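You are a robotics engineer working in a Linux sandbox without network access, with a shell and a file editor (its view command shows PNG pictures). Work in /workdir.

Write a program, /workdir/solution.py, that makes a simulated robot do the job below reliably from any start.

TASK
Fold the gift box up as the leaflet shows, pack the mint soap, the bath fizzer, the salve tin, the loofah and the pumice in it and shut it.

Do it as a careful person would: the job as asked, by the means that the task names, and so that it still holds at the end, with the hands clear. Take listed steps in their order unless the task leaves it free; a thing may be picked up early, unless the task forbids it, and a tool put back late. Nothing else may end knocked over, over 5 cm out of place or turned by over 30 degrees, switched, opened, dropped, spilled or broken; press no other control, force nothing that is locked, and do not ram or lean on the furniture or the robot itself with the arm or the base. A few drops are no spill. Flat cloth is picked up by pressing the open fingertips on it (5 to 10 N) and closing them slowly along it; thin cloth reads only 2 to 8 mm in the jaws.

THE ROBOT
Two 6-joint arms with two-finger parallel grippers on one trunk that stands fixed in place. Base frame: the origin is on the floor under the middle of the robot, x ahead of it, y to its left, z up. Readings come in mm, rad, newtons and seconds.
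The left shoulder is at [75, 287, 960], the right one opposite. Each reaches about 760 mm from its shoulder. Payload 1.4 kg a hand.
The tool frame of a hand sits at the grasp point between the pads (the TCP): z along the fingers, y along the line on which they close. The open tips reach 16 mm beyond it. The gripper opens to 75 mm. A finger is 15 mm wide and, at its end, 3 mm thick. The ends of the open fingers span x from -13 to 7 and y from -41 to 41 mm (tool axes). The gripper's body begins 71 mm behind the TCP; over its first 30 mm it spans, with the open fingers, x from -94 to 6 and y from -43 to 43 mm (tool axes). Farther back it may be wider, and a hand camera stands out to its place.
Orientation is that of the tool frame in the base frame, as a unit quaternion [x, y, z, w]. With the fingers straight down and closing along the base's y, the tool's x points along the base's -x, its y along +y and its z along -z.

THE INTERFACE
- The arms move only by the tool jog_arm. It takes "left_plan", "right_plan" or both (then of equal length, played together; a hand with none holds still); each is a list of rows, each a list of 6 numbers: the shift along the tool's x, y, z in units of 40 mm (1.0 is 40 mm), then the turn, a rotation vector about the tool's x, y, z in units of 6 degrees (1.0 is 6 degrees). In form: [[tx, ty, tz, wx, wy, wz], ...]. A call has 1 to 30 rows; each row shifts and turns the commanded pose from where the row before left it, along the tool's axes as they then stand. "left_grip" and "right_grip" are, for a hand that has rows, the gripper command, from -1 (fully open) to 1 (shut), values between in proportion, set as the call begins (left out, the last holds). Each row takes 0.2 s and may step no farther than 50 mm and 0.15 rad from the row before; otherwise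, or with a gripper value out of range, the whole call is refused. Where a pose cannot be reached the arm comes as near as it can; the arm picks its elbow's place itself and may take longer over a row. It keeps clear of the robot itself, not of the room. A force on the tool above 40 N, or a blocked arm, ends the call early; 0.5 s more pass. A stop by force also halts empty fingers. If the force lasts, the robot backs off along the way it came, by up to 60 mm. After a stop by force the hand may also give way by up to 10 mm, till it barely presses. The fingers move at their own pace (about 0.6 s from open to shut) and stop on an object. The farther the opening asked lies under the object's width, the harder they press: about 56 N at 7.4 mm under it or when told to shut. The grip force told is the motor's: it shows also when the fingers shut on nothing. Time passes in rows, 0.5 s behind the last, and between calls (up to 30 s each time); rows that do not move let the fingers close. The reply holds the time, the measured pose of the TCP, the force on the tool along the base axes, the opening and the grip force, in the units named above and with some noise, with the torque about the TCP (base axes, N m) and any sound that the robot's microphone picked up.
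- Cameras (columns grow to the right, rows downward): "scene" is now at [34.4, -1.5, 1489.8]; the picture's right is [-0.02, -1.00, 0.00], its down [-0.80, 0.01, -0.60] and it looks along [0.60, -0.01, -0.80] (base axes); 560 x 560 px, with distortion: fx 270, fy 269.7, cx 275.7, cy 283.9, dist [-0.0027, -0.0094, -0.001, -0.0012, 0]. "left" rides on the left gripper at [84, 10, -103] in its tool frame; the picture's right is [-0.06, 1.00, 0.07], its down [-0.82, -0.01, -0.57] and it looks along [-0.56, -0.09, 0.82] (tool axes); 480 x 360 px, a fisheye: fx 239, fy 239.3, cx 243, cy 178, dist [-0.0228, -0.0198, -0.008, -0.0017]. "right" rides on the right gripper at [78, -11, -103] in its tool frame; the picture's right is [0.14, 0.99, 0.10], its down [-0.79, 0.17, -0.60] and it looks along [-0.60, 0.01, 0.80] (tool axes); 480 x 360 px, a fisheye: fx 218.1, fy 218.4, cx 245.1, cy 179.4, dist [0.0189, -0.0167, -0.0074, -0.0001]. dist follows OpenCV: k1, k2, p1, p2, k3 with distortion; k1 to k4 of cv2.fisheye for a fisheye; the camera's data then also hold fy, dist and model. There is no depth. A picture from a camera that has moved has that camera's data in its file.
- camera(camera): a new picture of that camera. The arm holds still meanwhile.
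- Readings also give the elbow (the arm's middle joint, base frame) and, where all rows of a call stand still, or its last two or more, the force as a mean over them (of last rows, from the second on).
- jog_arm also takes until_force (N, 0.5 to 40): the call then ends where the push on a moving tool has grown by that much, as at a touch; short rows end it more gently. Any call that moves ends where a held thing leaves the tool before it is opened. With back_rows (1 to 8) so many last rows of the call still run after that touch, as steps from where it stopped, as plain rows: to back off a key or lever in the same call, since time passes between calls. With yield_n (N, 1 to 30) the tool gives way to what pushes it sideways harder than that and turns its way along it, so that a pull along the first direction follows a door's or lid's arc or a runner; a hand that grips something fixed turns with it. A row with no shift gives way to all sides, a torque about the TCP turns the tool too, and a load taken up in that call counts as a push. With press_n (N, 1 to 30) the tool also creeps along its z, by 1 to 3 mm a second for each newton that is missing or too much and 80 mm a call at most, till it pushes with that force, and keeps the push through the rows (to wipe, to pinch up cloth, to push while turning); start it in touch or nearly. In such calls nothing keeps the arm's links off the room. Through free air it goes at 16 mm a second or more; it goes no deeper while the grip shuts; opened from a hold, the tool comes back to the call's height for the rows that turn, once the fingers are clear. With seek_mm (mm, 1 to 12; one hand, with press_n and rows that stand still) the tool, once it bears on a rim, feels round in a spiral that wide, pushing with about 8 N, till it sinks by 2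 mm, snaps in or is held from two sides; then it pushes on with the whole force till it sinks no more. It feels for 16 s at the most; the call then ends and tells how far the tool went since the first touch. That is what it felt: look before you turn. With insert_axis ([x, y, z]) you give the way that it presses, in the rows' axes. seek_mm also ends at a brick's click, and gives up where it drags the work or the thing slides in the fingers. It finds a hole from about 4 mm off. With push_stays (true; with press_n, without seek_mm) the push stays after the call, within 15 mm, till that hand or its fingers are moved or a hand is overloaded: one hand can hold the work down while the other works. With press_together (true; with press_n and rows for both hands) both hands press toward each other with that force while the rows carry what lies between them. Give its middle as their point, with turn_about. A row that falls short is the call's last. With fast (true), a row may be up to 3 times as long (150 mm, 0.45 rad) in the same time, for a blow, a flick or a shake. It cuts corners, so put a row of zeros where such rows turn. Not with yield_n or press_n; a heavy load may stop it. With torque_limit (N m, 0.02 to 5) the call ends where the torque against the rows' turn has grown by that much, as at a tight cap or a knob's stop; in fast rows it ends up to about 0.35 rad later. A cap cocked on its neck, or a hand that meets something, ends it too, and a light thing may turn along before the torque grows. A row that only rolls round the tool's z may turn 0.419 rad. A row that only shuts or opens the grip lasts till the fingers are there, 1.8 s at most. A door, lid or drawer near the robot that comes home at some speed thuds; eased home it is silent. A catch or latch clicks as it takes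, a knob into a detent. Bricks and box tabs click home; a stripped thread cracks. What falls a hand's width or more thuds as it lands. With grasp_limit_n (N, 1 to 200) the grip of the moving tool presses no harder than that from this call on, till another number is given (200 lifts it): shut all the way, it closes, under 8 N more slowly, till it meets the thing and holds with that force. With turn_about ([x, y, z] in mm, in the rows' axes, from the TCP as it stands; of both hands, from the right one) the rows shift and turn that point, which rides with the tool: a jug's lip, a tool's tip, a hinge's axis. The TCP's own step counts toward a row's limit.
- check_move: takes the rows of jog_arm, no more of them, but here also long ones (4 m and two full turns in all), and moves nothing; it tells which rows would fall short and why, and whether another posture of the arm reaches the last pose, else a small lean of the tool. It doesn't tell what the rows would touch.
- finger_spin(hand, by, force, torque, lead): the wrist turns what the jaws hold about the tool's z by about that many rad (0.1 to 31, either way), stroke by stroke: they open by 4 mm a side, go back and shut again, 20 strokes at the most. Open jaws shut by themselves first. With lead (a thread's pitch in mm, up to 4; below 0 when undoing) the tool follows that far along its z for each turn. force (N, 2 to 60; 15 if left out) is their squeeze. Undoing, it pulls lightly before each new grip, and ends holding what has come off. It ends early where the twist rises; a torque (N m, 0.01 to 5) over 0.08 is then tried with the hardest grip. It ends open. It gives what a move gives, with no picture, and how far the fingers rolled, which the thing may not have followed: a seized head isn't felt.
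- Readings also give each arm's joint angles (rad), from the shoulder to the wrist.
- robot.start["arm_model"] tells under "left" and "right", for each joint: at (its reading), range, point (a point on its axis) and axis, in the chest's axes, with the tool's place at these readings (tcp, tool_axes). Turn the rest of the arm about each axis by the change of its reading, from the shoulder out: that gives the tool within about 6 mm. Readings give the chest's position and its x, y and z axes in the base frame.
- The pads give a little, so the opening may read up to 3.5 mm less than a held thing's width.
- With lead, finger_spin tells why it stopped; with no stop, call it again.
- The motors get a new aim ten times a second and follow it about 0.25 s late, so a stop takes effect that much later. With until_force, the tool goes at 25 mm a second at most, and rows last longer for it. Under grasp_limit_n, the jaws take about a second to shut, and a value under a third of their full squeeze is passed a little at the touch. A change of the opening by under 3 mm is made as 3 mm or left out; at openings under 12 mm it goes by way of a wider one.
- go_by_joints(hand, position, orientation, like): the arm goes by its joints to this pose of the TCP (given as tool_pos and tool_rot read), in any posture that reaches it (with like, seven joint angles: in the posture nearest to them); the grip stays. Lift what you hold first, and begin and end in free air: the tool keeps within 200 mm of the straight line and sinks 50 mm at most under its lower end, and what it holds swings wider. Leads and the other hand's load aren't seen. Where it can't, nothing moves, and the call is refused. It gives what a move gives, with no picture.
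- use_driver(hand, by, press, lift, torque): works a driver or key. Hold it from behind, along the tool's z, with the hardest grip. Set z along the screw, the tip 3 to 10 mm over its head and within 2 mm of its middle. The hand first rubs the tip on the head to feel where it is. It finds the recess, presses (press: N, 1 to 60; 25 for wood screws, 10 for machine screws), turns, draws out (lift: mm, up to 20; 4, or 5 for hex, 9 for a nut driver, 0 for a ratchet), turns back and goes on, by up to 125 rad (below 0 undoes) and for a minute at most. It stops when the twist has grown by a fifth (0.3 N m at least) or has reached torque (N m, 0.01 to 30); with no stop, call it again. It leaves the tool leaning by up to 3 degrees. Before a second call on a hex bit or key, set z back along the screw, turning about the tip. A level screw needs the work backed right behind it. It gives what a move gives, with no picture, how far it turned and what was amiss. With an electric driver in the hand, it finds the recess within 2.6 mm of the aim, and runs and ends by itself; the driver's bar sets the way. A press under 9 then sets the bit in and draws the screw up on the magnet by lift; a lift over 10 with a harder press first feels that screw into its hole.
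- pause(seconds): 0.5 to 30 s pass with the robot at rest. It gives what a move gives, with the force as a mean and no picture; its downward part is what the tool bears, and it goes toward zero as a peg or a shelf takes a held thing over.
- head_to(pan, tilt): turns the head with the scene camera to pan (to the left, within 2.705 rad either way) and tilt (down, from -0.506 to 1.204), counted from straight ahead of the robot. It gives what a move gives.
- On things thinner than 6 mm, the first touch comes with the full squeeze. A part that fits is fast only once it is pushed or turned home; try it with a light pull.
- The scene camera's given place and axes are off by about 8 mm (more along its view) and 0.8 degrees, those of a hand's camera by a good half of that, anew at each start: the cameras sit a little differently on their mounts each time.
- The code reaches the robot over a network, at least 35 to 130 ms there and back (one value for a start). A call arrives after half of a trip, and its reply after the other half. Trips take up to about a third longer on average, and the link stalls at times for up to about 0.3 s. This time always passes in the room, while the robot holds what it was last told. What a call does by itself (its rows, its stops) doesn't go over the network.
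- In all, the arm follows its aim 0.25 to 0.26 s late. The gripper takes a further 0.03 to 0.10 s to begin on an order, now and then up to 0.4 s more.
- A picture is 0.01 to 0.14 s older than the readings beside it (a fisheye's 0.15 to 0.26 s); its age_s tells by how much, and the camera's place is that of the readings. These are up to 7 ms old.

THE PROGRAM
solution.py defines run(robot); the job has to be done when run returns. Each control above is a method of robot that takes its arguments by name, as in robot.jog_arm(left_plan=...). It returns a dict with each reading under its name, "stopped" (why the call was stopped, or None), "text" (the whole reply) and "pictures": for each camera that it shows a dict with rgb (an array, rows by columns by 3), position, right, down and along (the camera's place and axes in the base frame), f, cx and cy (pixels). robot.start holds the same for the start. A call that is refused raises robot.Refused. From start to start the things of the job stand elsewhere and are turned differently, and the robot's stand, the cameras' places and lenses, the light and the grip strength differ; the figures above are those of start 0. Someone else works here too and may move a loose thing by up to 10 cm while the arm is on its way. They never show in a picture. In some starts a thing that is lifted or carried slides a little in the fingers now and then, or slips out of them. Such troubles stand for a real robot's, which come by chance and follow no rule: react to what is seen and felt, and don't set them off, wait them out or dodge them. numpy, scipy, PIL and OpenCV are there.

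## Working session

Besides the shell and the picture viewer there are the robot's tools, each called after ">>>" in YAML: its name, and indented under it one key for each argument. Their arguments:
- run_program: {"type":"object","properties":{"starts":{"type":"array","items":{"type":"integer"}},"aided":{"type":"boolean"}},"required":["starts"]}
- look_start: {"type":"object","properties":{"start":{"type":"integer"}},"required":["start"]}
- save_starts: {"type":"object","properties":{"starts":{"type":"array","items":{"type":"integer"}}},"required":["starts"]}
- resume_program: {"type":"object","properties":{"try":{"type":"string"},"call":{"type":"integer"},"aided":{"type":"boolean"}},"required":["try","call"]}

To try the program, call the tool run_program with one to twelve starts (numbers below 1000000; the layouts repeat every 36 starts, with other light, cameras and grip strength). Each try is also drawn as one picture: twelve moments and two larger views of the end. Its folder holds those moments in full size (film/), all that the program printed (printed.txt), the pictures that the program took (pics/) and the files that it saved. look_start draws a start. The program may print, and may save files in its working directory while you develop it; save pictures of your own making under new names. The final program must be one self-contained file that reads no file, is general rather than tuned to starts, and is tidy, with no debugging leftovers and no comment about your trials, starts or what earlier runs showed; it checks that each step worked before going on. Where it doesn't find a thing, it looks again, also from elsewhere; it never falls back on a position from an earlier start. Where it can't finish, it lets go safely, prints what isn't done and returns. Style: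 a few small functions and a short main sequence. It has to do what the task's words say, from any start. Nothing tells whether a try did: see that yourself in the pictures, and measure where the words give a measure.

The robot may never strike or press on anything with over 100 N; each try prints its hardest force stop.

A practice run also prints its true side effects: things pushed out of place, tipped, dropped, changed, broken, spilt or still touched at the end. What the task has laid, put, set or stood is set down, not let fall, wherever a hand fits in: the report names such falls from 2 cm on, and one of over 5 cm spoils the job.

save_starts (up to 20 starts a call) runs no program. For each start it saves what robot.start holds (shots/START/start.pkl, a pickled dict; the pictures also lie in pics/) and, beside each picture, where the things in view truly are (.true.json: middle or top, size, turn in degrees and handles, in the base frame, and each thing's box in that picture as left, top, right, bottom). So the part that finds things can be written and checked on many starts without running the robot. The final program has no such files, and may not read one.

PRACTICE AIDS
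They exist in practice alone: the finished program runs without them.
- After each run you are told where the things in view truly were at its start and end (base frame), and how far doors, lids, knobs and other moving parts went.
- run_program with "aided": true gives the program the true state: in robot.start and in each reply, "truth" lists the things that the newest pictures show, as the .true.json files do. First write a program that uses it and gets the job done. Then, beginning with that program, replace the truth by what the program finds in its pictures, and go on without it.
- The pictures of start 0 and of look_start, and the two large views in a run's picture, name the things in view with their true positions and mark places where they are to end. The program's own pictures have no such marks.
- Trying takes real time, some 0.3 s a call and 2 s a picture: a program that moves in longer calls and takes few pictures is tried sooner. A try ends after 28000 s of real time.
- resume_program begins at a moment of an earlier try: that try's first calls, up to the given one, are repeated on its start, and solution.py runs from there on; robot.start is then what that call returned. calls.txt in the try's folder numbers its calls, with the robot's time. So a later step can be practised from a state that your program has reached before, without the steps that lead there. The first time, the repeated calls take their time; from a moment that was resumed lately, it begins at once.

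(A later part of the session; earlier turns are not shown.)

```bash
cd /workdir && cat dev/rig.py
```

```text
TIP = vec(0, 0, 16)
OPEN, SHUT = 75.0, 0.0
GAZES = [(0.2, 1.1), (0.7, 1.0), (-0.3, 1.0)]


def hand_turn(yaw=0.0, ahead=0.0, aside=0.0):
    """A tool orientation: fingers down, then leant ahead and to the left, then turned about the vertical."""
    return turn("z", yaw) @ turn("x", aside) @ turn("y", -ahead) @ DOWN


class Aim:
    """Where a point of the tool is to be, how the tool is turned there and the force it is to push with."""

    def __init__(self, place, R, force=(0, 0, 0), point=TIP):
        self.place, self.R, self.force, self.point = vec(*place), R, vec(*force), vec(*point)

    def within(self, R, p):
        return Aim(R @ self.place + p, R @ self.R, R @ self.force, self.point)

    def pose(self, R, p):
        """The tool's pose for this aim in a frame, or in each of many."""
        return R @ (self.place - self.R @ self.point) + p, R @ self.R

    def shifted(self, *shift):
        return Aim(self.place + shift, self.R, self.force, self.point)

    def pressing(self, force):
        return Aim(self.place, self.R, (0, 0, -force), self.point)

    def toward(self, other, share):
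        place = self.place + self.R @ (other.point - self.point)
        swing = Rot.from_rotvec(share * Rot.from_matrix(other.R @ self.R.T).as_rotvec()).as_matrix()
        return Aim(place + share * (other.place - place), swing @ self.R,
                   self.force + share * (other.force - self.force), other.point)


class Stopped(Exception):
    """A motion could not be carried through."""


class Unfinished(Exception):
    """The job cannot go on."""


class Rig:
    """The robot, moved by true places and forces."""

    def __init__(self, robot):
        self.robot, self.reading, self.belief = robot, robot.start, Belief()
        self.command, self.aim, self.asked = {}, {}, dict.fromkeys(SIDE, OPEN)
        self.trim = {hand: np.zeros(6) for hand in SIDE}
        self.heard, self.tries, self.packed = "", Counter(), []
        self.table, self.gaze, self.doubted = None, None, False
        for hand in SIDE:
            self.take_over(hand)

    def read_pose(self, hand):
        return vec(*self.reading[hand + "_tool_pos"]), Rot.from_quat(self.reading[hand + "_tool_rot"]).as_matrix()

    def joints(self, hand):
        return joints_for(hand, *self.read_pose(hand))

    def opening(self, hand):
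        return self.reading[hand + "_gripper_width"]

    def take_over(self, hand):
        """Go on from where the arm stands."""
        push = -vec(*self.reading[hand + "_ft_force"])
        loaded = np.linalg.norm(push) > 6
        self.command[hand] = self.felt_command(hand) if loaded else self.read_pose(hand)
        self.aim[hand] = Aim(*self.belief.tool(hand, self.joints(hand)), push * loaded, (0, 0, 0))

    def felt_command(self, hand):
        """The pose that the motors are pulling toward, going by their torques."""
        force, torque = (-vec(*self.reading[hand + key]) for key in ("_ft_force", "_wrist_torque"))
        return pose_for(hand, flexed(hand, self.joints(hand), force, torque=1000 * torque))

    def joints_at(self, hand, aim):
        return self.belief.joints(hand, *aim.pose(*BASE))

    def eased(self, hand, aim):
        """The aim with its orientation changed as little as the arm needs to get there."""
        def turned(x):
            return cv2.Rodrigues(x)[0] @ aim.R

        def faults(x):
            left = self.belief.margins(hand, aim.place - turned(x) @ aim.point, turned(x))
            return np.r_[x * vec(3, 3, 2), np.minimum(left - 5, 0)]

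        if not faults(np.zeros(3)).any():
            return aim
        return Aim(aim.place, turned(least_squares(faults, np.zeros(3), x_scale=0.2, max_nfev=60).x), aim.force, aim.point)

    def command_for(self, hand, aim):
        """The pose to command so that the soft arm, held at the aim, pushes with its force."""
        q = self.joints_at(hand, aim)
        if aim.force.any():
            q = flexed(hand, q, aim.force, aim.point)
        return pose_for(hand, np.clip(q + self.trim[hand], JOINT_RANGE[:, 0] + 0.03, JOINT_RANGE[:, 1] - 0.03))

    def row_to(self, hand, aim):
        (p, R), (to_p, to_R) = self.command[hand], self.command_for(hand, aim)
        shift, swing = R.T @ (to_p - p), Rot.from_matrix(R.T @ to_R).as_rotvec()
        shift, swing = shift / max(1, np.linalg.norm(shift) / 48), swing / max(1, np.linalg.norm(swing) / 0.148)
        self.command[hand] = (p + R @ shift, R @ Rot.from_rotvec(swing).as_matrix())
        return np.r_[shift / 40, np.degrees(swing) / 6].tolist()

    def row_count(self, hand, aim, speed):
        (p, R), (to_p, to_R) = self.command[hand], self.command_for(hand, aim)
        return max(np.linalg.norm(to_p - p) / (0.2 * speed), Rot.from_matrix(R.T @ to_R).magnitude() / min(0.12, speed / 650))

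    def move(self, paths, speed=150, grip=None, frame=None, **options):
        """Lead the hands through their aims (in the box's frame), in step; tells whether nothing stopped them."""
        frame = frame or self.belief.box()
        plans, stages = {hand: [] for hand in paths}, []
        for stage, aims in enumerate(zip(*paths.values())):
            goals = {hand: self.eased(hand, aim.within(*frame)) for hand, aim in zip(paths, aims)}
            count = int(max(self.row_count(hand, goal, speed) for hand, goal in goals.items())) + 1
            stages += [stage] * count
            for hand, goal in goals.items():
                plans[hand] += [self.row_to(hand, self.aim[hand].toward(goal, (k + 1) / count)) for k in range(count)]
                self.aim[hand] = goal
        for hand, opening in (grip or {}).items():
            options.update(self.grip_order(hand, opening))
        for first in range(0, len(stages), 30):
            part = {hand + "_plan": rows[first:first + 30] for hand, rows in plans.items()}
            if not self.note(self.robot.jog_arm(**part, **options)):
                row = re.search(r"row (\d+)", self.reading["stopped"] or "")
                rest = row and {hand: aims[stages[first + int(row[1]) - 1]:] for hand, aims in paths.items()}
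                return bool(rest) and self.move(rest, speed, None, frame, **options)
        return True

    def grip_order(self, hand, opening):
        self.asked[hand] = opening
        return {hand + "_grip": float(np.clip(1 - 2 * opening / OPEN, -1, 1))}

    def note(self, reading):
        """Take in a reply; tells whether the robot still holds the poses that it was sent to."""
        self.reading = reading
        self.heard += str(reading.get("heard", ""))
        lost = [hand for hand in SIDE
                if reading["stopped"] or hand + " hand out of reach" in reading["text"] or self.gave_up_push(hand)]
        for hand in lost:
            self.take_over(hand)
        harmless = any(f"({hand} hand): the held thing left" in str(reading["stopped"]) and self.asked[hand] > 10 for hand in SIDE)
        if reading["stopped"] and not harmless:
            raise Stopped(reading["stopped"])
        return not lost

    def gave_up_push(self, hand):
        asked, felt = np.linalg.norm(self.aim[hand].force), np.linalg.norm(self.reading[hand + "_ft_force"])
        return asked > 15 and felt < 5 and np.linalg.norm(self.read_pose(hand)[0] - self.command[hand][0]) > 25

    def go(self, hand, *aims, grip=None, **options):
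        return self.move({hand: aims}, grip=None if grip is None else {hand: grip}, **options)

    def travel(self, hand, aim, frame=None, **options):
        """Go to an aim through free air, turning the wrist the way that its joints allow."""
        start, goal = self.aim[hand], self.eased(hand, aim.within(*(frame or self.belief.box())))
        q, to_q = (joints_for(hand, a.place - a.R @ a.point, a.R) for a in (start, goal))
        shares = np.linspace(0, 1, int(np.abs(to_q - q).max() / 0.5) + 2)[1:-1]
        way = [Aim(start.toward(goal, k).place, pose_for(hand, q + k * (to_q - q))[1], point=goal.point) for k in shares]
        return self.go(hand, *way, goal, frame=BASE, **options)

    def park(self, hand):
        if np.linalg.norm(self.aim[hand].place - PARK[hand].place) > 5:
            self.travel(hand, PARK[hand], BASE, speed=220)

    def stay(self, hand, **options):
        return self.go(hand, self.aim[hand], frame=BASE, **options)

    def pause(self, seconds):
        self.note(self.robot.pause(seconds=seconds))

    def grip(self, hand, opening, limit=200):
        """Set the fingers and wait for them."""
        self.note(self.robot.jog_arm(**{hand + "_plan": [[0.0] * 6]}, **self.grip_order(hand, opening), grasp_limit_n=limit))

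    def check(self, hand, least, most):
        """Make sure that the fingers hold something of such a width."""
        if not least <= self.opening(hand) <= most:
            raise Stopped("the fingers missed")

    def lag(self, hand):
        """What is left of a hand's way to its aim, in the box's axes."""
        p, R = self.belief.tool(hand, self.joints(hand))
        return (self.aim[hand].place - p - R @ self.aim[hand].point) @ self.belief.box()[0]

    def arrived(self, hand, within):
        return np.linalg.norm(self.lag(hand)) < within

    def check_place(self, hand, within):
        if not self.arrived(hand, within):
            raise Stopped("something is in the way")

    def feel_floor(self, hand):
        """Learn the table's height from a fingertip that is pressing on the card."""
        q, point = self.joints(hand), self.aim[hand].point

        def height(x):
            p, R = self.belief.tool(hand, q, x)
            return (p + R @ point - self.belief.box(x)[1])[2:]

        self.belief.loosen(hand + " foot", (0, 0, 0.7))
        if not self.belief.observe(height, CARD / 2, 1.2) and height(None)[0] < -15:
            raise Stopped("the card gave way")

    def clicked(self):
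        return "click" in self.heard

    def resync(self, hand):
        """In free air: make sure that the robot's commanded pose is the one on record."""
        p, R = self.command[hand]
        try:
            self.note(self.robot.go_by_joints(hand=hand, position=p.tolist(), like=self.reading[hand + "_joint angles"],
                                              orientation=Rot.from_matrix(R).as_quat().tolist()))
        except self.robot.Refused:
            pass

    def settle(self, hand, within=1.5, keep=False):
        """Work off what friction and loads leave between a hand and its aim; with keep, later moves allow for it too."""
        for _ in range(5):
            goal, q = self.joints_at(hand, self.aim[hand]), self.joints(hand)
            if np.linalg.norm(pose_for(hand, goal)[0] - pose_for(hand, q)[0]) < within:
                break
            self.trim[hand] = np.clip(self.trim[hand] + 0.8 * (goal - q), -0.1, 0.1)
            self.stay(hand)
        self.trim[hand] *= keep

    def picture(self, camera):
        self.pause(0.5)
        picture = self.robot.camera(camera=camera)["pictures"][camera]
        if camera not in SIDE:
            return View(camera, picture)
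        view = View(camera, picture, self.read_pose(camera), self.opening(camera))
        self.belief.reset(camera + " play", 0, PLAY)
        if self.opening(camera) > 70:
            self.belief.see_fingers(view, self.opening(camera))
        return view

    def expect(self, folds):
        self.belief.expect(folds)

    def look(self, hand):
        """Place the box finely by a hand's camera; tells whether it was recognised."""
        self.belief.loosen("box", (3, 3, 0, 1))
        return self.belief.see_box(self.picture(hand), 0.58, wariness=0.008) >= 0.58

    def overview(self, outcomes=({},), lost=False):
        """Take the hands out of the way and find the box from the head, folded as one of some outcomes; gives the picture."""
        for hand in SIDE:
            self.park(hand)
        for pan, tilt in GAZES:
            if (pan, tilt) != self.gaze:
                self.gaze = pan, tilt
                self.note(self.robot.head_to(pan=pan, tilt=tilt))
            view = self.picture("scene")
            matches = [find_box(self.belief, view, folds, lost) for folds in outcomes]
            share, belief = max(matches, key=lambda match: match[0] + 0.06 * (match is matches[0]))
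            if share >= 0.5:
                self.belief = belief
                return view
            for name, angle in self.belief.folds().items():
                self.belief.loosen(name, 6 * (angle > 5))
        raise Unfinished("the box is not to be seen")

    def approach(self, hand, aim, opening=OPEN):
        """Come to where a motion begins and see from there how the box lies now."""
        self.travel(hand, aim, grip=opening, speed=220, grasp_limit_n=200)
        self.resync(hand)
        if not self.confirm(hand):
            raise Stopped("the box is not where it was")

    def confirm(self, hand):
        """Tells whether the box still lies where it did; once the head has settled a doubt, a poor picture raises none."""
        sure = self.look(hand) or self.doubted
        self.doubted |= not sure
        return sure

    def review(self, close, folds, *others):
        """After a motion, see from the head and in a close picture how the box lies.

        folds gives the likely (angle, spread) of the panels that were worked on; others are less likely outcomes.
        """
        self.doubted = False
        far = self.overview((folds, *others))
        finer = deepcopy(self.belief)
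        finer.loosen("box", (5, 5, 0, 1.5))
        finer.expect({} if others else folds)
        if finer.see_box(close) >= 0.5:
            self.belief = finer
        for name, (angle, spread) in folds.items():
            if "ear" in name and spread > 10:
                self.belief.reset(name, ear_angle(self.belief, (close, far), name, angle), 3)

    def let_go(self):
        """Open the fingers a little and draw the hands back and up."""
        for hand in SIDE:
            aim = self.aim[hand]
            self.trim[hand] *= 0
            if np.linalg.norm(aim.place - PARK[hand].place) > 60:
                self.grip(hand, self.opening(hand) + 20)
                self.go(hand, Aim(aim.place, aim.R, point=aim.point).shifted(*(vec(0, 0, 60) - 40 * aim.R[:, 2])), frame=BASE)


BASE = (np.eye(3), np.zeros(3))
PARK = {"left": Aim((250, 560, 940), DOWN), "right": Aim((280, -480, 940), DOWN)}
```

```bash
cd /workdir && cat dev/plan.py dev/main.py
```

```text
STATIONS = np.array(list(product(range(240, 481, 12), range(20, 401, 19), (*range(-40, 111, 10), 25, 35, 45))), float)
TIGHT, ENOUGH, AMPLE = -8.0, 5.0, 20.0


class Rehearsal:
    """Stands in for the rig and only notes where a motion takes the hands and the card."""

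    def __init__(self, motion, folds):
        self.scenes, self.shapes = [{}], [folds]
        motion(self)

    def expect(self, folds):
        self.shapes.append({**self.shapes[0], **{name: angle for name, (angle, _) in folds.items()}})

    def review(self, _, folds, *others):
        self.expect(folds)

    def go(self, hand, *aims, **_):
        for aim in aims:
            self.scenes.append({**self.scenes[-1], hand: aim})

    def approach(self, hand, aim, *_):
        self.go(hand, aim)

    def park(self, hand):
        self.scenes.append({other: aim for other, aim in self.scenes[-1].items() if other != hand})

    def lag(self, _):
        return np.zeros(3)

    def arrived(self, *_):
        return True

    def __getattr__(self, _):
        return lambda *_, **__: None

    travel, clicked = go, arrived


def aim_slack(belief, hand, aim, R, p):
    """The slack at an aim in each of many frames; the pose that a hard push commands must clear the plate too."""
    pose = aim.pose(R, p)
    if np.linalg.norm(aim.force) < 10:
        return belief.slack(hand, *pose)
    command = pose_for(hand, flexed(hand, belief.joints(hand, *pose), R @ aim.force, aim.point))
    return np.minimum(belief.slack(hand, *pose), off_plate(hand, *command).min(-1) + 4)


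def card_off_plate(folds, stations):
    """How far the card's raised parts keep from the robot's plate, under which they would catch, at each station."""
    rim, (R, p) = placed(folds, RIM_PANEL[::3], RIM_POINT[::3]), station_frames(stations, 0)
    return (R[:, 0] @ rim[rim[:, 2] > 40].T).min(1, initial=0) + p[:, 0] - PLATE_FRONT + 6


def leeway(rig, motion, stations, hopeless=0):
    """How far (degrees or mm) the arms keep from their limits and from each other in a motion, at each station."""
    (R, p), rehearsal = station_frames(stations, rig.belief.get("box")[2]), Rehearsal(motion, rig.belief.folds())
    least, scenes = np.full(len(stations), AMPLE), rehearsal.scenes
    for folds in rehearsal.shapes[1:]:
        least = np.minimum(least, card_off_plate(folds, stations))
    for before, scene in zip(scenes, scenes[1:]):
        alive = np.nonzero(least > hopeless)[0]
        for hand, aim in scene.items():
            if aim is not before.get(hand) and len(alive):
                least[alive] = np.minimum(least[alive], aim_slack(rig.belief, hand, aim, R[alive], p[alive]))
                if aim.force[2] < -10:
                    least[alive] -= 99 * (rig.table.least(rig.table.inside, aim.place[None], stations[alive]) < 4)
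    for scene in scenes:
        alive = np.nonzero(least > hopeless)[0]
        if len(scene) == 2 and len(alive):
            arms = [arm_balls(hand, *aim.pose(R[alive], p[alive])) for hand, aim in scene.items()]
            least[alive] = np.minimum(least[alive], gap(*arms))
    return least


def room_at(rig, stations, front=20):
    """A leeway for keeping the box off other things and on the table, which it needs under it from u = front on."""
    rim = placed(rig.belief.folds(), RIM_PANEL[::3], RIM_POINT[::3])
    feet = np.array([(front, 60, 0), (front, -60, 0), (76, 60, 0), (76, -60, 0)], float)
    clear, inside = rig.table.least(rig.table.clear, rim, stations), rig.table.least(rig.table.inside, feet, stations)
    plate = np.interp(card_off_plate(rig.belief.folds(), stations), (-20, 0, 13), (0, 7, AMPLE))
    return np.min([np.interp(clear, (-24, 6, 32), (0, 7, AMPLE)), (inside + 4) * (inside > 0), plate], 0)


def station_now(rig):
    return rig.belief.get("box")[None, [0, 1, 3]]


def leeways_here(rig, ways):
    return np.array([leeway(rig, way, station_now(rig), TIGHT)[0] for way in ways])


def wall_grip(side, flip, ahead, u=10, height=29):
    """An aim that has a standing side wall between the fingers."""
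    return Aim((u, 96.5 * SIDE[side], height), turn("y", -ahead) @ hand_turn(90 - 90 * flip))


def take_wall(rig, hand, grip, angle=90):
    """Close a hand on a side wall."""
    above = grip.shifted(0, np.sign(grip.place[1]) * 40 * cos(angle), 0)
    rig.approach(hand, above.shifted(0, 0, 110 - grip.place[2]), 38)
    rig.go(hand, above.shifted(0, 0, 60 - grip.place[2]))
    rig.settle(hand, 3)
    rig.go(hand, above.shifted(0, 0, 12), above)
    rig.grip(hand, SHUT)
    rig.check(hand, 1.0, 5.0)


def leave_wall(rig, hand, grip, folds):
    rig.grip(hand, 30)
    rig.go(hand, grip.shifted(0, 0, 110 - grip.place[2]))
    rig.review(rig.picture(hand), folds)


def carries(rig, start):
    """For each station the least room on the way from a start, the leeway of the best carry there and its (hand, side, grip)."""
    legs = [start + share * (STATIONS - start) for share in np.linspace(0.2, 1, 5)]
    best, ways = np.zeros(len(STATIONS)), np.full(len(STATIONS), None)
    for hand, side, flip, ahead in product(SIDE, SIDE, (1, -1), (0, 15, -15, 30, -30)):
        grip = wall_grip(side, flip, ahead)

        def holding(rig):
            rig.go(hand, grip, grip.shifted(0, 0, 80))

        at_start = leeway(rig, holding, start[None])[0]
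        if rig.belief.folds()[side + " side"] > 55 and at_start > 0:
            score = np.min([leeway(rig, holding, leg) for leg in legs], 0).clip(max=at_start)
            for k in np.nonzero(score > best + 1)[0]:
                best[k], ways[k] = score[k], (hand, side, grip)
    return np.min([room_at(rig, leg) for leg in legs], 0), best, ways


def carry(rig, hand, side, grip, station):
    """Lift the box a little by a side wall and set it down at a station."""
    angle = rig.belief.folds()[side + " side"]
    take_wall(rig, hand, grip, angle)
    height, way = rig.belief.get("box")[2], np.linspace(station_now(rig)[0], station, 6)
    rig.go(hand, *[grip.shifted(0, 0, 6).within(*frame) for frame in zip(*station_frames(way, height))], frame=BASE, speed=120)
    rig.belief.mean[rig.belief.at["box"]] = np.insert(station, 2, height)
    rig.go(hand, grip)
    leave_wall(rig, hand, grip, {side + " side": (angle, 1.5 if angle > 80 else 6)})


def route_toward(rig, targets):
    """The carries that take the box to the first target that it can get to, at most with one change of grip on the way."""
    start = station_now(rig)[0]
    room, direct, ways = carries(rig, start)
    for wanted, target in product((7, 3), targets) if direct.any() else ():
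        needed = min(room_at(rig, vec(start, target)).min() - 1, wanted)
        score = direct * (room >= needed) * (STATIONS == target).all(1)
        if score.max() < ENOUGH:
            more_room, onward, more_ways = carries(rig, target)
            both = np.minimum(direct, onward) * (np.minimum(room, more_room) >= needed)
            if both.max() > score.max() + 1:
                return [(*ways[both.argmax()], STATIONS[both.argmax()]), (*more_ways[both.argmax()], target)]
        if score.max() > 1:
            return [(*ways[score.argmax()], target)]
    return []


def bring_box(rig, steps, front):
    """Carry the box toward where the first step, and as many as may be of the next ones, can be done.

    Tells whether the box was moved.
    """
    stations = np.r_[station_now(rig), STATIONS[room_at(rig, STATIONS, front) > 0]]
    least, score = room_at(rig, stations, front), np.zeros(len(stations))
    for ways in steps:
        first = ways is steps[0]
        alive = np.nonzero(least > (0 if first else ENOUGH + 1))[0]
        if len(alive):
            least[alive] = np.minimum(least[alive], np.max([leeway(rig, way, stations[alive]) for way in ways], 0))
        score += 3 * least.clip(min=0) if first else np.where(least > ENOUGH + 1, least - 4, 0)
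    score -= 0.002 * np.linalg.norm((stations - stations[0]) * (1, 1, 3), axis=1)
    if score[0] > max(0.8 * score.max() - 4, 0):
        return False
    ranks = (1.35 ** np.arange(2, 24)).astype(int) - 1
    route = route_toward(rig, stations[np.argsort(-score)[ranks[ranks < (score > score[0]).sum()]]])
    for leg in route:
        carry(rig, *leg)
    return bool(route)


def make_room(rig, steps, front):
    """Move the box until the first of some steps is within reach; gives the leeway of each of that step's ways."""
    for wanted in (ENOUGH, 3, 1, 0):
        if min(leeways_here(rig, steps[0]).max(), room_at(rig, station_now(rig), front)[0]) > wanted or not bring_box(rig, steps, front):
            break
    scores = leeways_here(rig, steps[0])
    if scores.max() <= TIGHT:
        raise Unfinished("there is no room to work on the box")
    return scores


def perform(rig, name, steps, front):
    """Do the first of some steps on a panel, in the best way of those tried least."""
    scores = make_room(rig, steps, front)
    keys = [[(name, way.func), (name, way.func, k)] for k, way in enumerate(steps[0])]
    usable = np.nonzero(scores >= min(scores.max(), ENOUGH))[0]
    k = max(usable, key=lambda k: min(scores[k], 2 * ENOUGH) - 0.01 * k - AMPLE * sum(rig.tries[key] for key in keys[k]))
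    rig.tries.update(keys[k])
    steps[0][k](rig)


def recover(rig, outcomes=({},)):
    """After a stop: get the hands free and find the box again."""
    for _ in range(4):
        try:
            rig.let_go()
            return rig.overview(outcomes)
        except Stopped:
            continue
    raise Unfinished("the hands do not come free")


Stage = namedtuple("Stage", "task panels least ways front")
FOLDING = [
    Stage("raise the sides", ("left side", "right side"), 82, crease_ways, -20),
    Stage("tuck in the ears", [name for name in FOLDS if "ear" in name], 72, ear_ways, -20),
    Stage("crease the front wall", ("front",), 14, tip_ways, -115),
    Stage("roll the inner wall over", ("front",), 84, roll_ways, -72),
    Stage("press the tabs home", ("top",), 80, lock_ways, -72),
    Stage("fold the wings", ("left wing", "right wing"), 85, crease_ways, 20),
    Stage("fold the flap", ("flap",), 68, crease_ways, 20),
    Stage("crease the back wall", ("back",), 12, tip_ways, 20),
]
SHUTTING = Stage("shut the lid", ("lid",), 82, shut_ways, FRONT_WALL)
STAGES = FOLDING + [SHUTTING]
SEARCH_MIDDLE = (390, 150, 740, 30)


def calibrate(rig, hand):
    """Learn an arm's and its camera's errors from three looks at the blank."""
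    s, (_, middle) = SIDE[hand], rig.belief.box()
    toward = (middle - SHOULDER[hand]) * (1, 1, 0)
    near = middle - unit(toward) * max(np.linalg.norm(toward) - 480, 0)
    for x, y, z, *orientation in ((-10, 0, 130, -20, 0, 0), (0, 40, 70, -80, 10, 0), (0, 70, 70, 0, 5, -30)):
        place = vec(max(near[0], 330), *near[1:]) + (x, s * y, z)
        rig.travel(hand, Aim(place, hand_turn(*vec(*orientation) * (s, 1, s))), BASE, speed=220)
        rig.belief.see_box(rig.picture(hand))
    rig.park(hand)


def survey(rig):
    """Search the whole work area for the blank, then map the free room round it."""
    rig.move({hand: [PARK[hand]] for hand in SIDE}, frame=BASE)
    rig.belief.reset("box", SEARCH_MIDDLE, (10, 10, 8, 2))
    rig.overview(lost=True)
    for hand in SIDE:
        calibrate(rig, hand)
    view = rig.overview()
    rig.table = Table(rig.belief, view)


def outcomes_of_stop(name, folds):
    """How the box may be folded after the work on a panel was broken off."""
    if name in ("front", "top"):
        return [{}, FLAT] if folds["front"] < 70 else [{}]
    return [{}, *({name: (angle, 12)} for angle in (25, 55, 85))] + [AJAR, CLOSED] * (name == "lid")


def work_on(rig, stage, panels):
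    """Make a stage's next move on the handiest of some panels."""
    folds = rig.belief.folds()
    later = ([after.ways(name) for after in STAGES[STAGES.index(stage) + 1:] for name in after.panels if name != "top"] + [pack_ways()])[:3]
    name = max(panels, key=lambda name: min(leeways_here(rig, stage.ways(name, folds)).max(), ENOUGH))
    try:
        perform(rig, name, [stage.ways(name, folds), *map(stage.ways, sorted(panels, key=name.__ne__)), *later], stage.front)
    except Stopped:
        recover(rig, outcomes_of_stop(name, rig.belief.folds()))


def fold(rig, stage):
    """Work on a stage's panels until each is seen to stand at its angle by itself; a lost crease is made again."""
    for _ in range(4 + 6 * len(stage.panels)):
        folds = rig.belief.folds()
        left = [name for name in stage.panels if folds[name] < stage.least]
        if not left:
            return
        work_on(rig, next(due for due in STAGES if left[0] in due.panels and folds[left[0]] < due.least), left)
    raise Unfinished("the card does not stay folded")


def fill(rig):
    """Stand the box where it can be packed and shut, and pack it."""
    steps = [shut_ways("lid"), pack_ways()]
    if not rig.packed:
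        bring_box(rig, steps, FRONT_WALL)
        make_room(rig, steps, FRONT_WALL)
    pack(rig)


def persist(rig, step):
    """Carry a step through, taking it up again after a stop."""
    for _ in range(3):
        try:
            return step(rig)
        except Stopped:
            recover(rig)
    raise Unfinished("the hands are stopped again and again")


def withdraw(rig):
    for action in (rig.let_go, *[partial(rig.park, hand) for hand in SIDE]):
        with suppress(Stopped):
            action()


def run(robot):
    rig = Rig(robot)
    steps = {"find the blank": survey,
             **{stage.task: partial(fold, stage=stage) for stage in FOLDING},
             "pack the treats": fill,
             SHUTTING.task: partial(fold, stage=SHUTTING)}
    try:
        for task in list(steps):
            persist(rig, steps[task])
            del steps[task]
    except (Unfinished, robot.Refused) as trouble:
        print(f"Not done, as {trouble}: {', '.join(steps)}.")
    finally:
        withdraw(rig)
```

```bash
cd /workdir && cat dev/kin.py; cat dev/e1.py dev/mk.py dev/probe.py; cat dev/T; dev/T 121_500011 860-885
```

```text
import re
from collections import Counter, namedtuple
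from contextlib import suppress
from copy import deepcopy
from functools import partial
from itertools import product

import cv2
import numpy as np
from numpy.lib.stride_tricks import sliding_window_view
from scipy.ndimage import binary_fill_holes
from scipy.optimize import least_squares
from scipy.spatial.transform import Rotation as Rot

SIDE = {"left": 1.0, "right": -1.0}
OTHER = {"left": "right", "right": "left"}
JOINT_RANGE = np.array([[-2.583, 3.019], [-1.536, 2.059], [0.035, 3.054],
                        [-1.536, 1.536], [0.035, 3.107], [-2.059, 2.059]])
UPPER_ARM, FOREARM, FOREARM_BEND = 264.0, np.hypot(245, 60), np.arctan2(60, 245)
HAND_PARTS = np.array([[84, 0, -104, 30], [30, 0, -135, 22], [-44, 0, -122, 36], [-44, 0, -166, 42], [-15, 0, -30, 24],
                       [-78, 28, -88, 20], [-78, -28, -88, 20], [-10, 28, -88, 20], [-10, -28, -88, 20]], float)
BODY_CORNERS = np.array([[-94, 43, -71], [-94, -43, -71]], float)
ARM_RADII = np.r_[65, 60, 50, 45, 45, 48, 45, HAND_PARTS[:, 3]]
SHOULDER = {hand: np.array([60, 300 * side, 960]) for hand, side in SIDE.items()}
WRIST = np.array([44.0, 0, 166.3])
STIFFNESS = np.array([80, 80, 80, 10, 10, 10]) * 1000.0
PLATE_FRONT, PLATE_TOP = 165.0, 900.0
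DOWN = np.diag([-1.0, 1.0, -1.0])


def vec(*values):
    return np.array(values, float)


def unit(v):
    return np.asarray(v, float) / np.linalg.norm(v)


def sin(degrees):
    return np.sin(np.radians(degrees))


def cos(degrees):
    return np.cos(np.radians(degrees))


def turn(axis, degrees):
    """Rotation matrix about a named axis or a vector."""
    axis = np.eye(3)["xyz".index(axis)] if isinstance(axis, str) else unit(axis)
    return cv2.Rodrigues(axis * np.radians(degrees))[0]


def joints_for(hand, p, R):
    """The six joint angles that put the tool at a pose (or at each of many), or stretch the arm toward it."""
    side = SIDE[hand]
    x, y, z = np.moveaxis(p - R @ WRIST - SHOULDER[hand], -1, 0)
    azimuth = np.arctan2(y, x)
    c, s = np.cos(azimuth)[..., None], np.sin(azimuth)[..., None]
    ahead, aside = c * R[..., 0, :] + s * R[..., 1, :], c * R[..., 1, :] - s * R[..., 0, :]
    pitch = np.arctan2(-R[..., 2, 2], ahead[..., 2])
    yaw, roll = np.arcsin(np.clip(aside[..., 2], -1, 1)), np.arctan2(aside[..., 0], aside[..., 1])
    out, up = np.hypot(x, y) - 20 - 74 * np.cos(pitch), z + 74 * np.sin(pitch)
    cosine = (out ** 2 + up ** 2 - UPPER_ARM ** 2 - FOREARM ** 2) / (2 * UPPER_ARM * FOREARM)
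    bend = np.arccos(np.clip(cosine, -1, 1))
    shoulder = np.arctan2(out, up) - np.arctan2(FOREARM * np.sin(bend), UPPER_ARM + FOREARM * np.cos(bend))
    elbow = bend + FOREARM_BEND - np.maximum(cosine - 1, 0)
    return np.stack([-side * azimuth, shoulder, elbow, pitch - shoulder - elbow + np.pi / 2,
                     np.pi / 2 + side * yaw, -side * roll], -1)


def arm_balls(hand, p, R):
    """The middles of balls that cover the forearm and the hand."""
    q = np.moveaxis(joints_for(hand, p, R), -1, 0)[..., None]
    fore, pitch, swing = q[1] + q[2] - FOREARM_BEND, q[1] + q[2] + q[3] - np.pi / 2, -SIDE[hand] * q[0]
    along, motor = FOREARM * vec(0, 0.2, 0.4, 0.6, 0.8, 1, 1), vec(0, 0, 0, 0, 0, 0, 92)
    out = 20 + UPPER_ARM * np.sin(q[1]) + along * np.sin(fore) + motor * np.cos(pitch - 0.74)
    up = UPPER_ARM * np.cos(q[1]) + along * np.cos(fore) - motor * np.sin(pitch - 0.74)
    forearm = np.stack([out * np.cos(swing), out * np.sin(swing), up], -1) + SHOULDER[hand]
    return np.concatenate([forearm, HAND_PARTS[:, :3] @ np.swapaxes(R, -1, -2) + p[..., None, :]], -2)


def off_plate(hand, p, R):
    """How far the arm's parts keep from the robot's own mounting plate."""
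    balls = np.concatenate([arm_balls(hand, p, R), BODY_CORNERS @ np.swapaxes(R, -1, -2) + p[..., None, :]], -2)
    return np.maximum(balls[..., 0] - PLATE_FRONT, balls[..., 2] - PLATE_TOP) - np.r_[ARM_RADII, 10, 10]


def gap(one, other):
    """The clearance between the balls of two arms."""
    apart = np.linalg.norm(one[..., None, :] - other[..., None, :, :], axis=-1)
    return (apart - ARM_RADII[:, None] - ARM_RADII).min((-1, -2))


def pose_for(hand, q):
    """The tool's pose at six joint angles, or at each of many sets."""
    side, q = SIDE[hand], q.T
    fore, pitch, swing = q[1] + q[2] - FOREARM_BEND, q[1] + q[2] + q[3] - np.pi / 2, -side * q[0]
    out = 20 + UPPER_ARM * np.sin(q[1]) + FOREARM * np.sin(fore) + 74 * np.cos(pitch)
    up = UPPER_ARM * np.cos(q[1]) + FOREARM * np.cos(fore) - 74 * np.sin(pitch)
    R = Rot.from_euler("ZYZ", vec(swing, pitch, side * (q[4] - np.pi / 2)).T)
    R = (R * Rot.from_euler("XY", vec(-side * q[5], 0 * pitch + np.pi / 2).T)).as_matrix()
    return SHOULDER[hand] + vec(out * np.cos(swing), out * np.sin(swing), up).T + R @ WRIST, R


def flexed(hand, q, force, point=vec(0, 0, 0), torque=vec(0, 0, 0)):
    """The joint angles to ask of the soft arm so that, held at q, a point of its tool pushes with a force."""
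    (p, R), work = pose_for(hand, q), []
    for step in np.eye(6) * 1e-5:
        p1, R1 = pose_for(hand, q + step)
        swing = Rot.from_matrix(R1 @ np.swapaxes(R, -1, -2)).as_rotvec()
        work.append(((p1 - p + (R1 - R) @ point) * force + swing * torque).sum(-1))
    return q + np.transpose(work) / 1e-5 / STIFFNESS
def main(rig):
    VERB[0]=0; DES[0]=80; BUDGET[0]=60
    if STAGE is None:
        persist(rig,survey); b=rig.robot.T.get('gift box')
        if b: rig.off=vec(*b['centre'],b['yaw']+90)-rig.belief.get('box')
        say('box',np.round(rig.belief.get('box')).astype(int))
    for stage in FOLDING: persist(rig,partial(fold,stage=stage))
    if len(rig.packed)<5:
        mark(rig,'pack'); persist(rig,fill)
    BUDGET[0]=3; persist(rig,partial(fold,stage=SHUTTING)); mark(rig,'end')
import zlib,sys,pickle,base64,glob,os
exp=sys.argv[1]; res='None'; st='None'
if len(sys.argv)>2:
    run=glob.glob(f'/workdir/runs/{int(sys.argv[2].split("_")[0]):03d}_start{sys.argv[2].split("_")[1] if "_" in sys.argv[2] else "*"}')[0]; m=pickle.load(open(run+'/marks.pkl','rb'))[sys.argv[3]]
    res=repr(base64.b64encode(zlib.compress(pickle.dumps(m)))); st=repr(sys.argv[3]); print(os.path.basename(run),'call',m['n'])
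parts=[p for p in ('kin','vis','find','rig','plan','job','pack','main','dbg') if os.path.exists(f'/workdir/dev/{p}.py')]
open('/workdir/solution.py','w').write(''.join(open(f'/workdir/dev/{p}.py').read() for p in parts)+f'RESUME={res}\nSTAGE={st}\n'+open(f'/workdir/dev/{exp}.py').read())
def run(robot):
    T = {}
    for c in ("left", "right", "scene"):
        T.update({t['name']: t for t in robot.camera(camera=c)['truth']})
    print({k[9:]: t['now'] for k, t in T.items() if 'now' in t}, T.get('gift box'), robot.start['left_ft_force'], robot.start['left_tool_pos'])
#!/usr/bin/env python3
import sys,pickle,glob,numpy as np
r=sys.argv[1].split('_'); T=pickle.load(open(glob.glob('/workdir/runs/%03d_start%s/trace.pkl'%(int(r[0]),r[1]))[0],'rb'))
A=lambda k:''.join(w[0] for w in k.split()) if ' ' in k else k
I=lambda v:','.join('%.0f'%x for x in np.round(v)+0.0)
last={}; lb=''
for e in T:
    ch={k:v for k,v in e['folds'].items() if abs(v-last.get(k,0))>1.5}; last.update(ch)
    if any(int(a.split('-')[0])<=e['n']<=int(a.split('-')[-1]) for a in sys.argv[2:]):
        b=' '.join(e['box'].split())
        print(e['n'],e['h'][0],I(e['aim']),'d',I(e['pos']-e['aim']),'F',I(e['F']),'w%.0f'%e['w'],' '.join('%s=%.0f'%(A(k),v) for k,v in ch.items()),b if b[:-2]!=lb[:-2] else ''); lb=b or lb
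862 r -68,-10,124 d -5,-1,-1 F -5,5,1 w44 rfe=90 rs=91 front=89 top=94 inner=86 rbe=89 back=21 lfe=90 ls=92 lbe=88 lw=92 rw=92 flap=72 [-3 0 1] -1.0
866 r -66,-10,94 d -2,0,0 F -3,3,2 w44  [-7 6 2] -1.5
867 r -66,-10,94 d 0,0,2 F -1,1,0 w44  
868 r -66,-10,94 d 0,-1,0 F -5,6,1 w44  
869 r -66,-10,52 d 13,-12,42 F -5,4,9 w44  [6 4 2] 1.5
870 r -68,-10,52 d 9,-11,30 F -3,0,10 w29  [8 5 2] 1.5
871 r -68,-10,52 d 6,-10,23 F -5,1,13 w22  [9 5 2] 1.5
873 r -97,-8,141 d 2,3,-5 F 0,1,-1 w42  [7 6 2] 1.5
874 r -733,92,196 d 2,-5,-2 F 2,5,-2 w42  
878 l 10,95,110 d 0,3,-1 F -2,3,1 w38  [-4 1 2] -0.8
882 l 10,95,60 d 1,0,1 F 0,1,2 w38  [-1 3 2] -1.1
883 l 10,95,29 d -1,-2,6 F -1,3,12 w38 lbe=92 
885 l 3,109,35 d -1,-5,3 F 2,-1,2 w2 ls=90 [-8 5 2] -3.1
```

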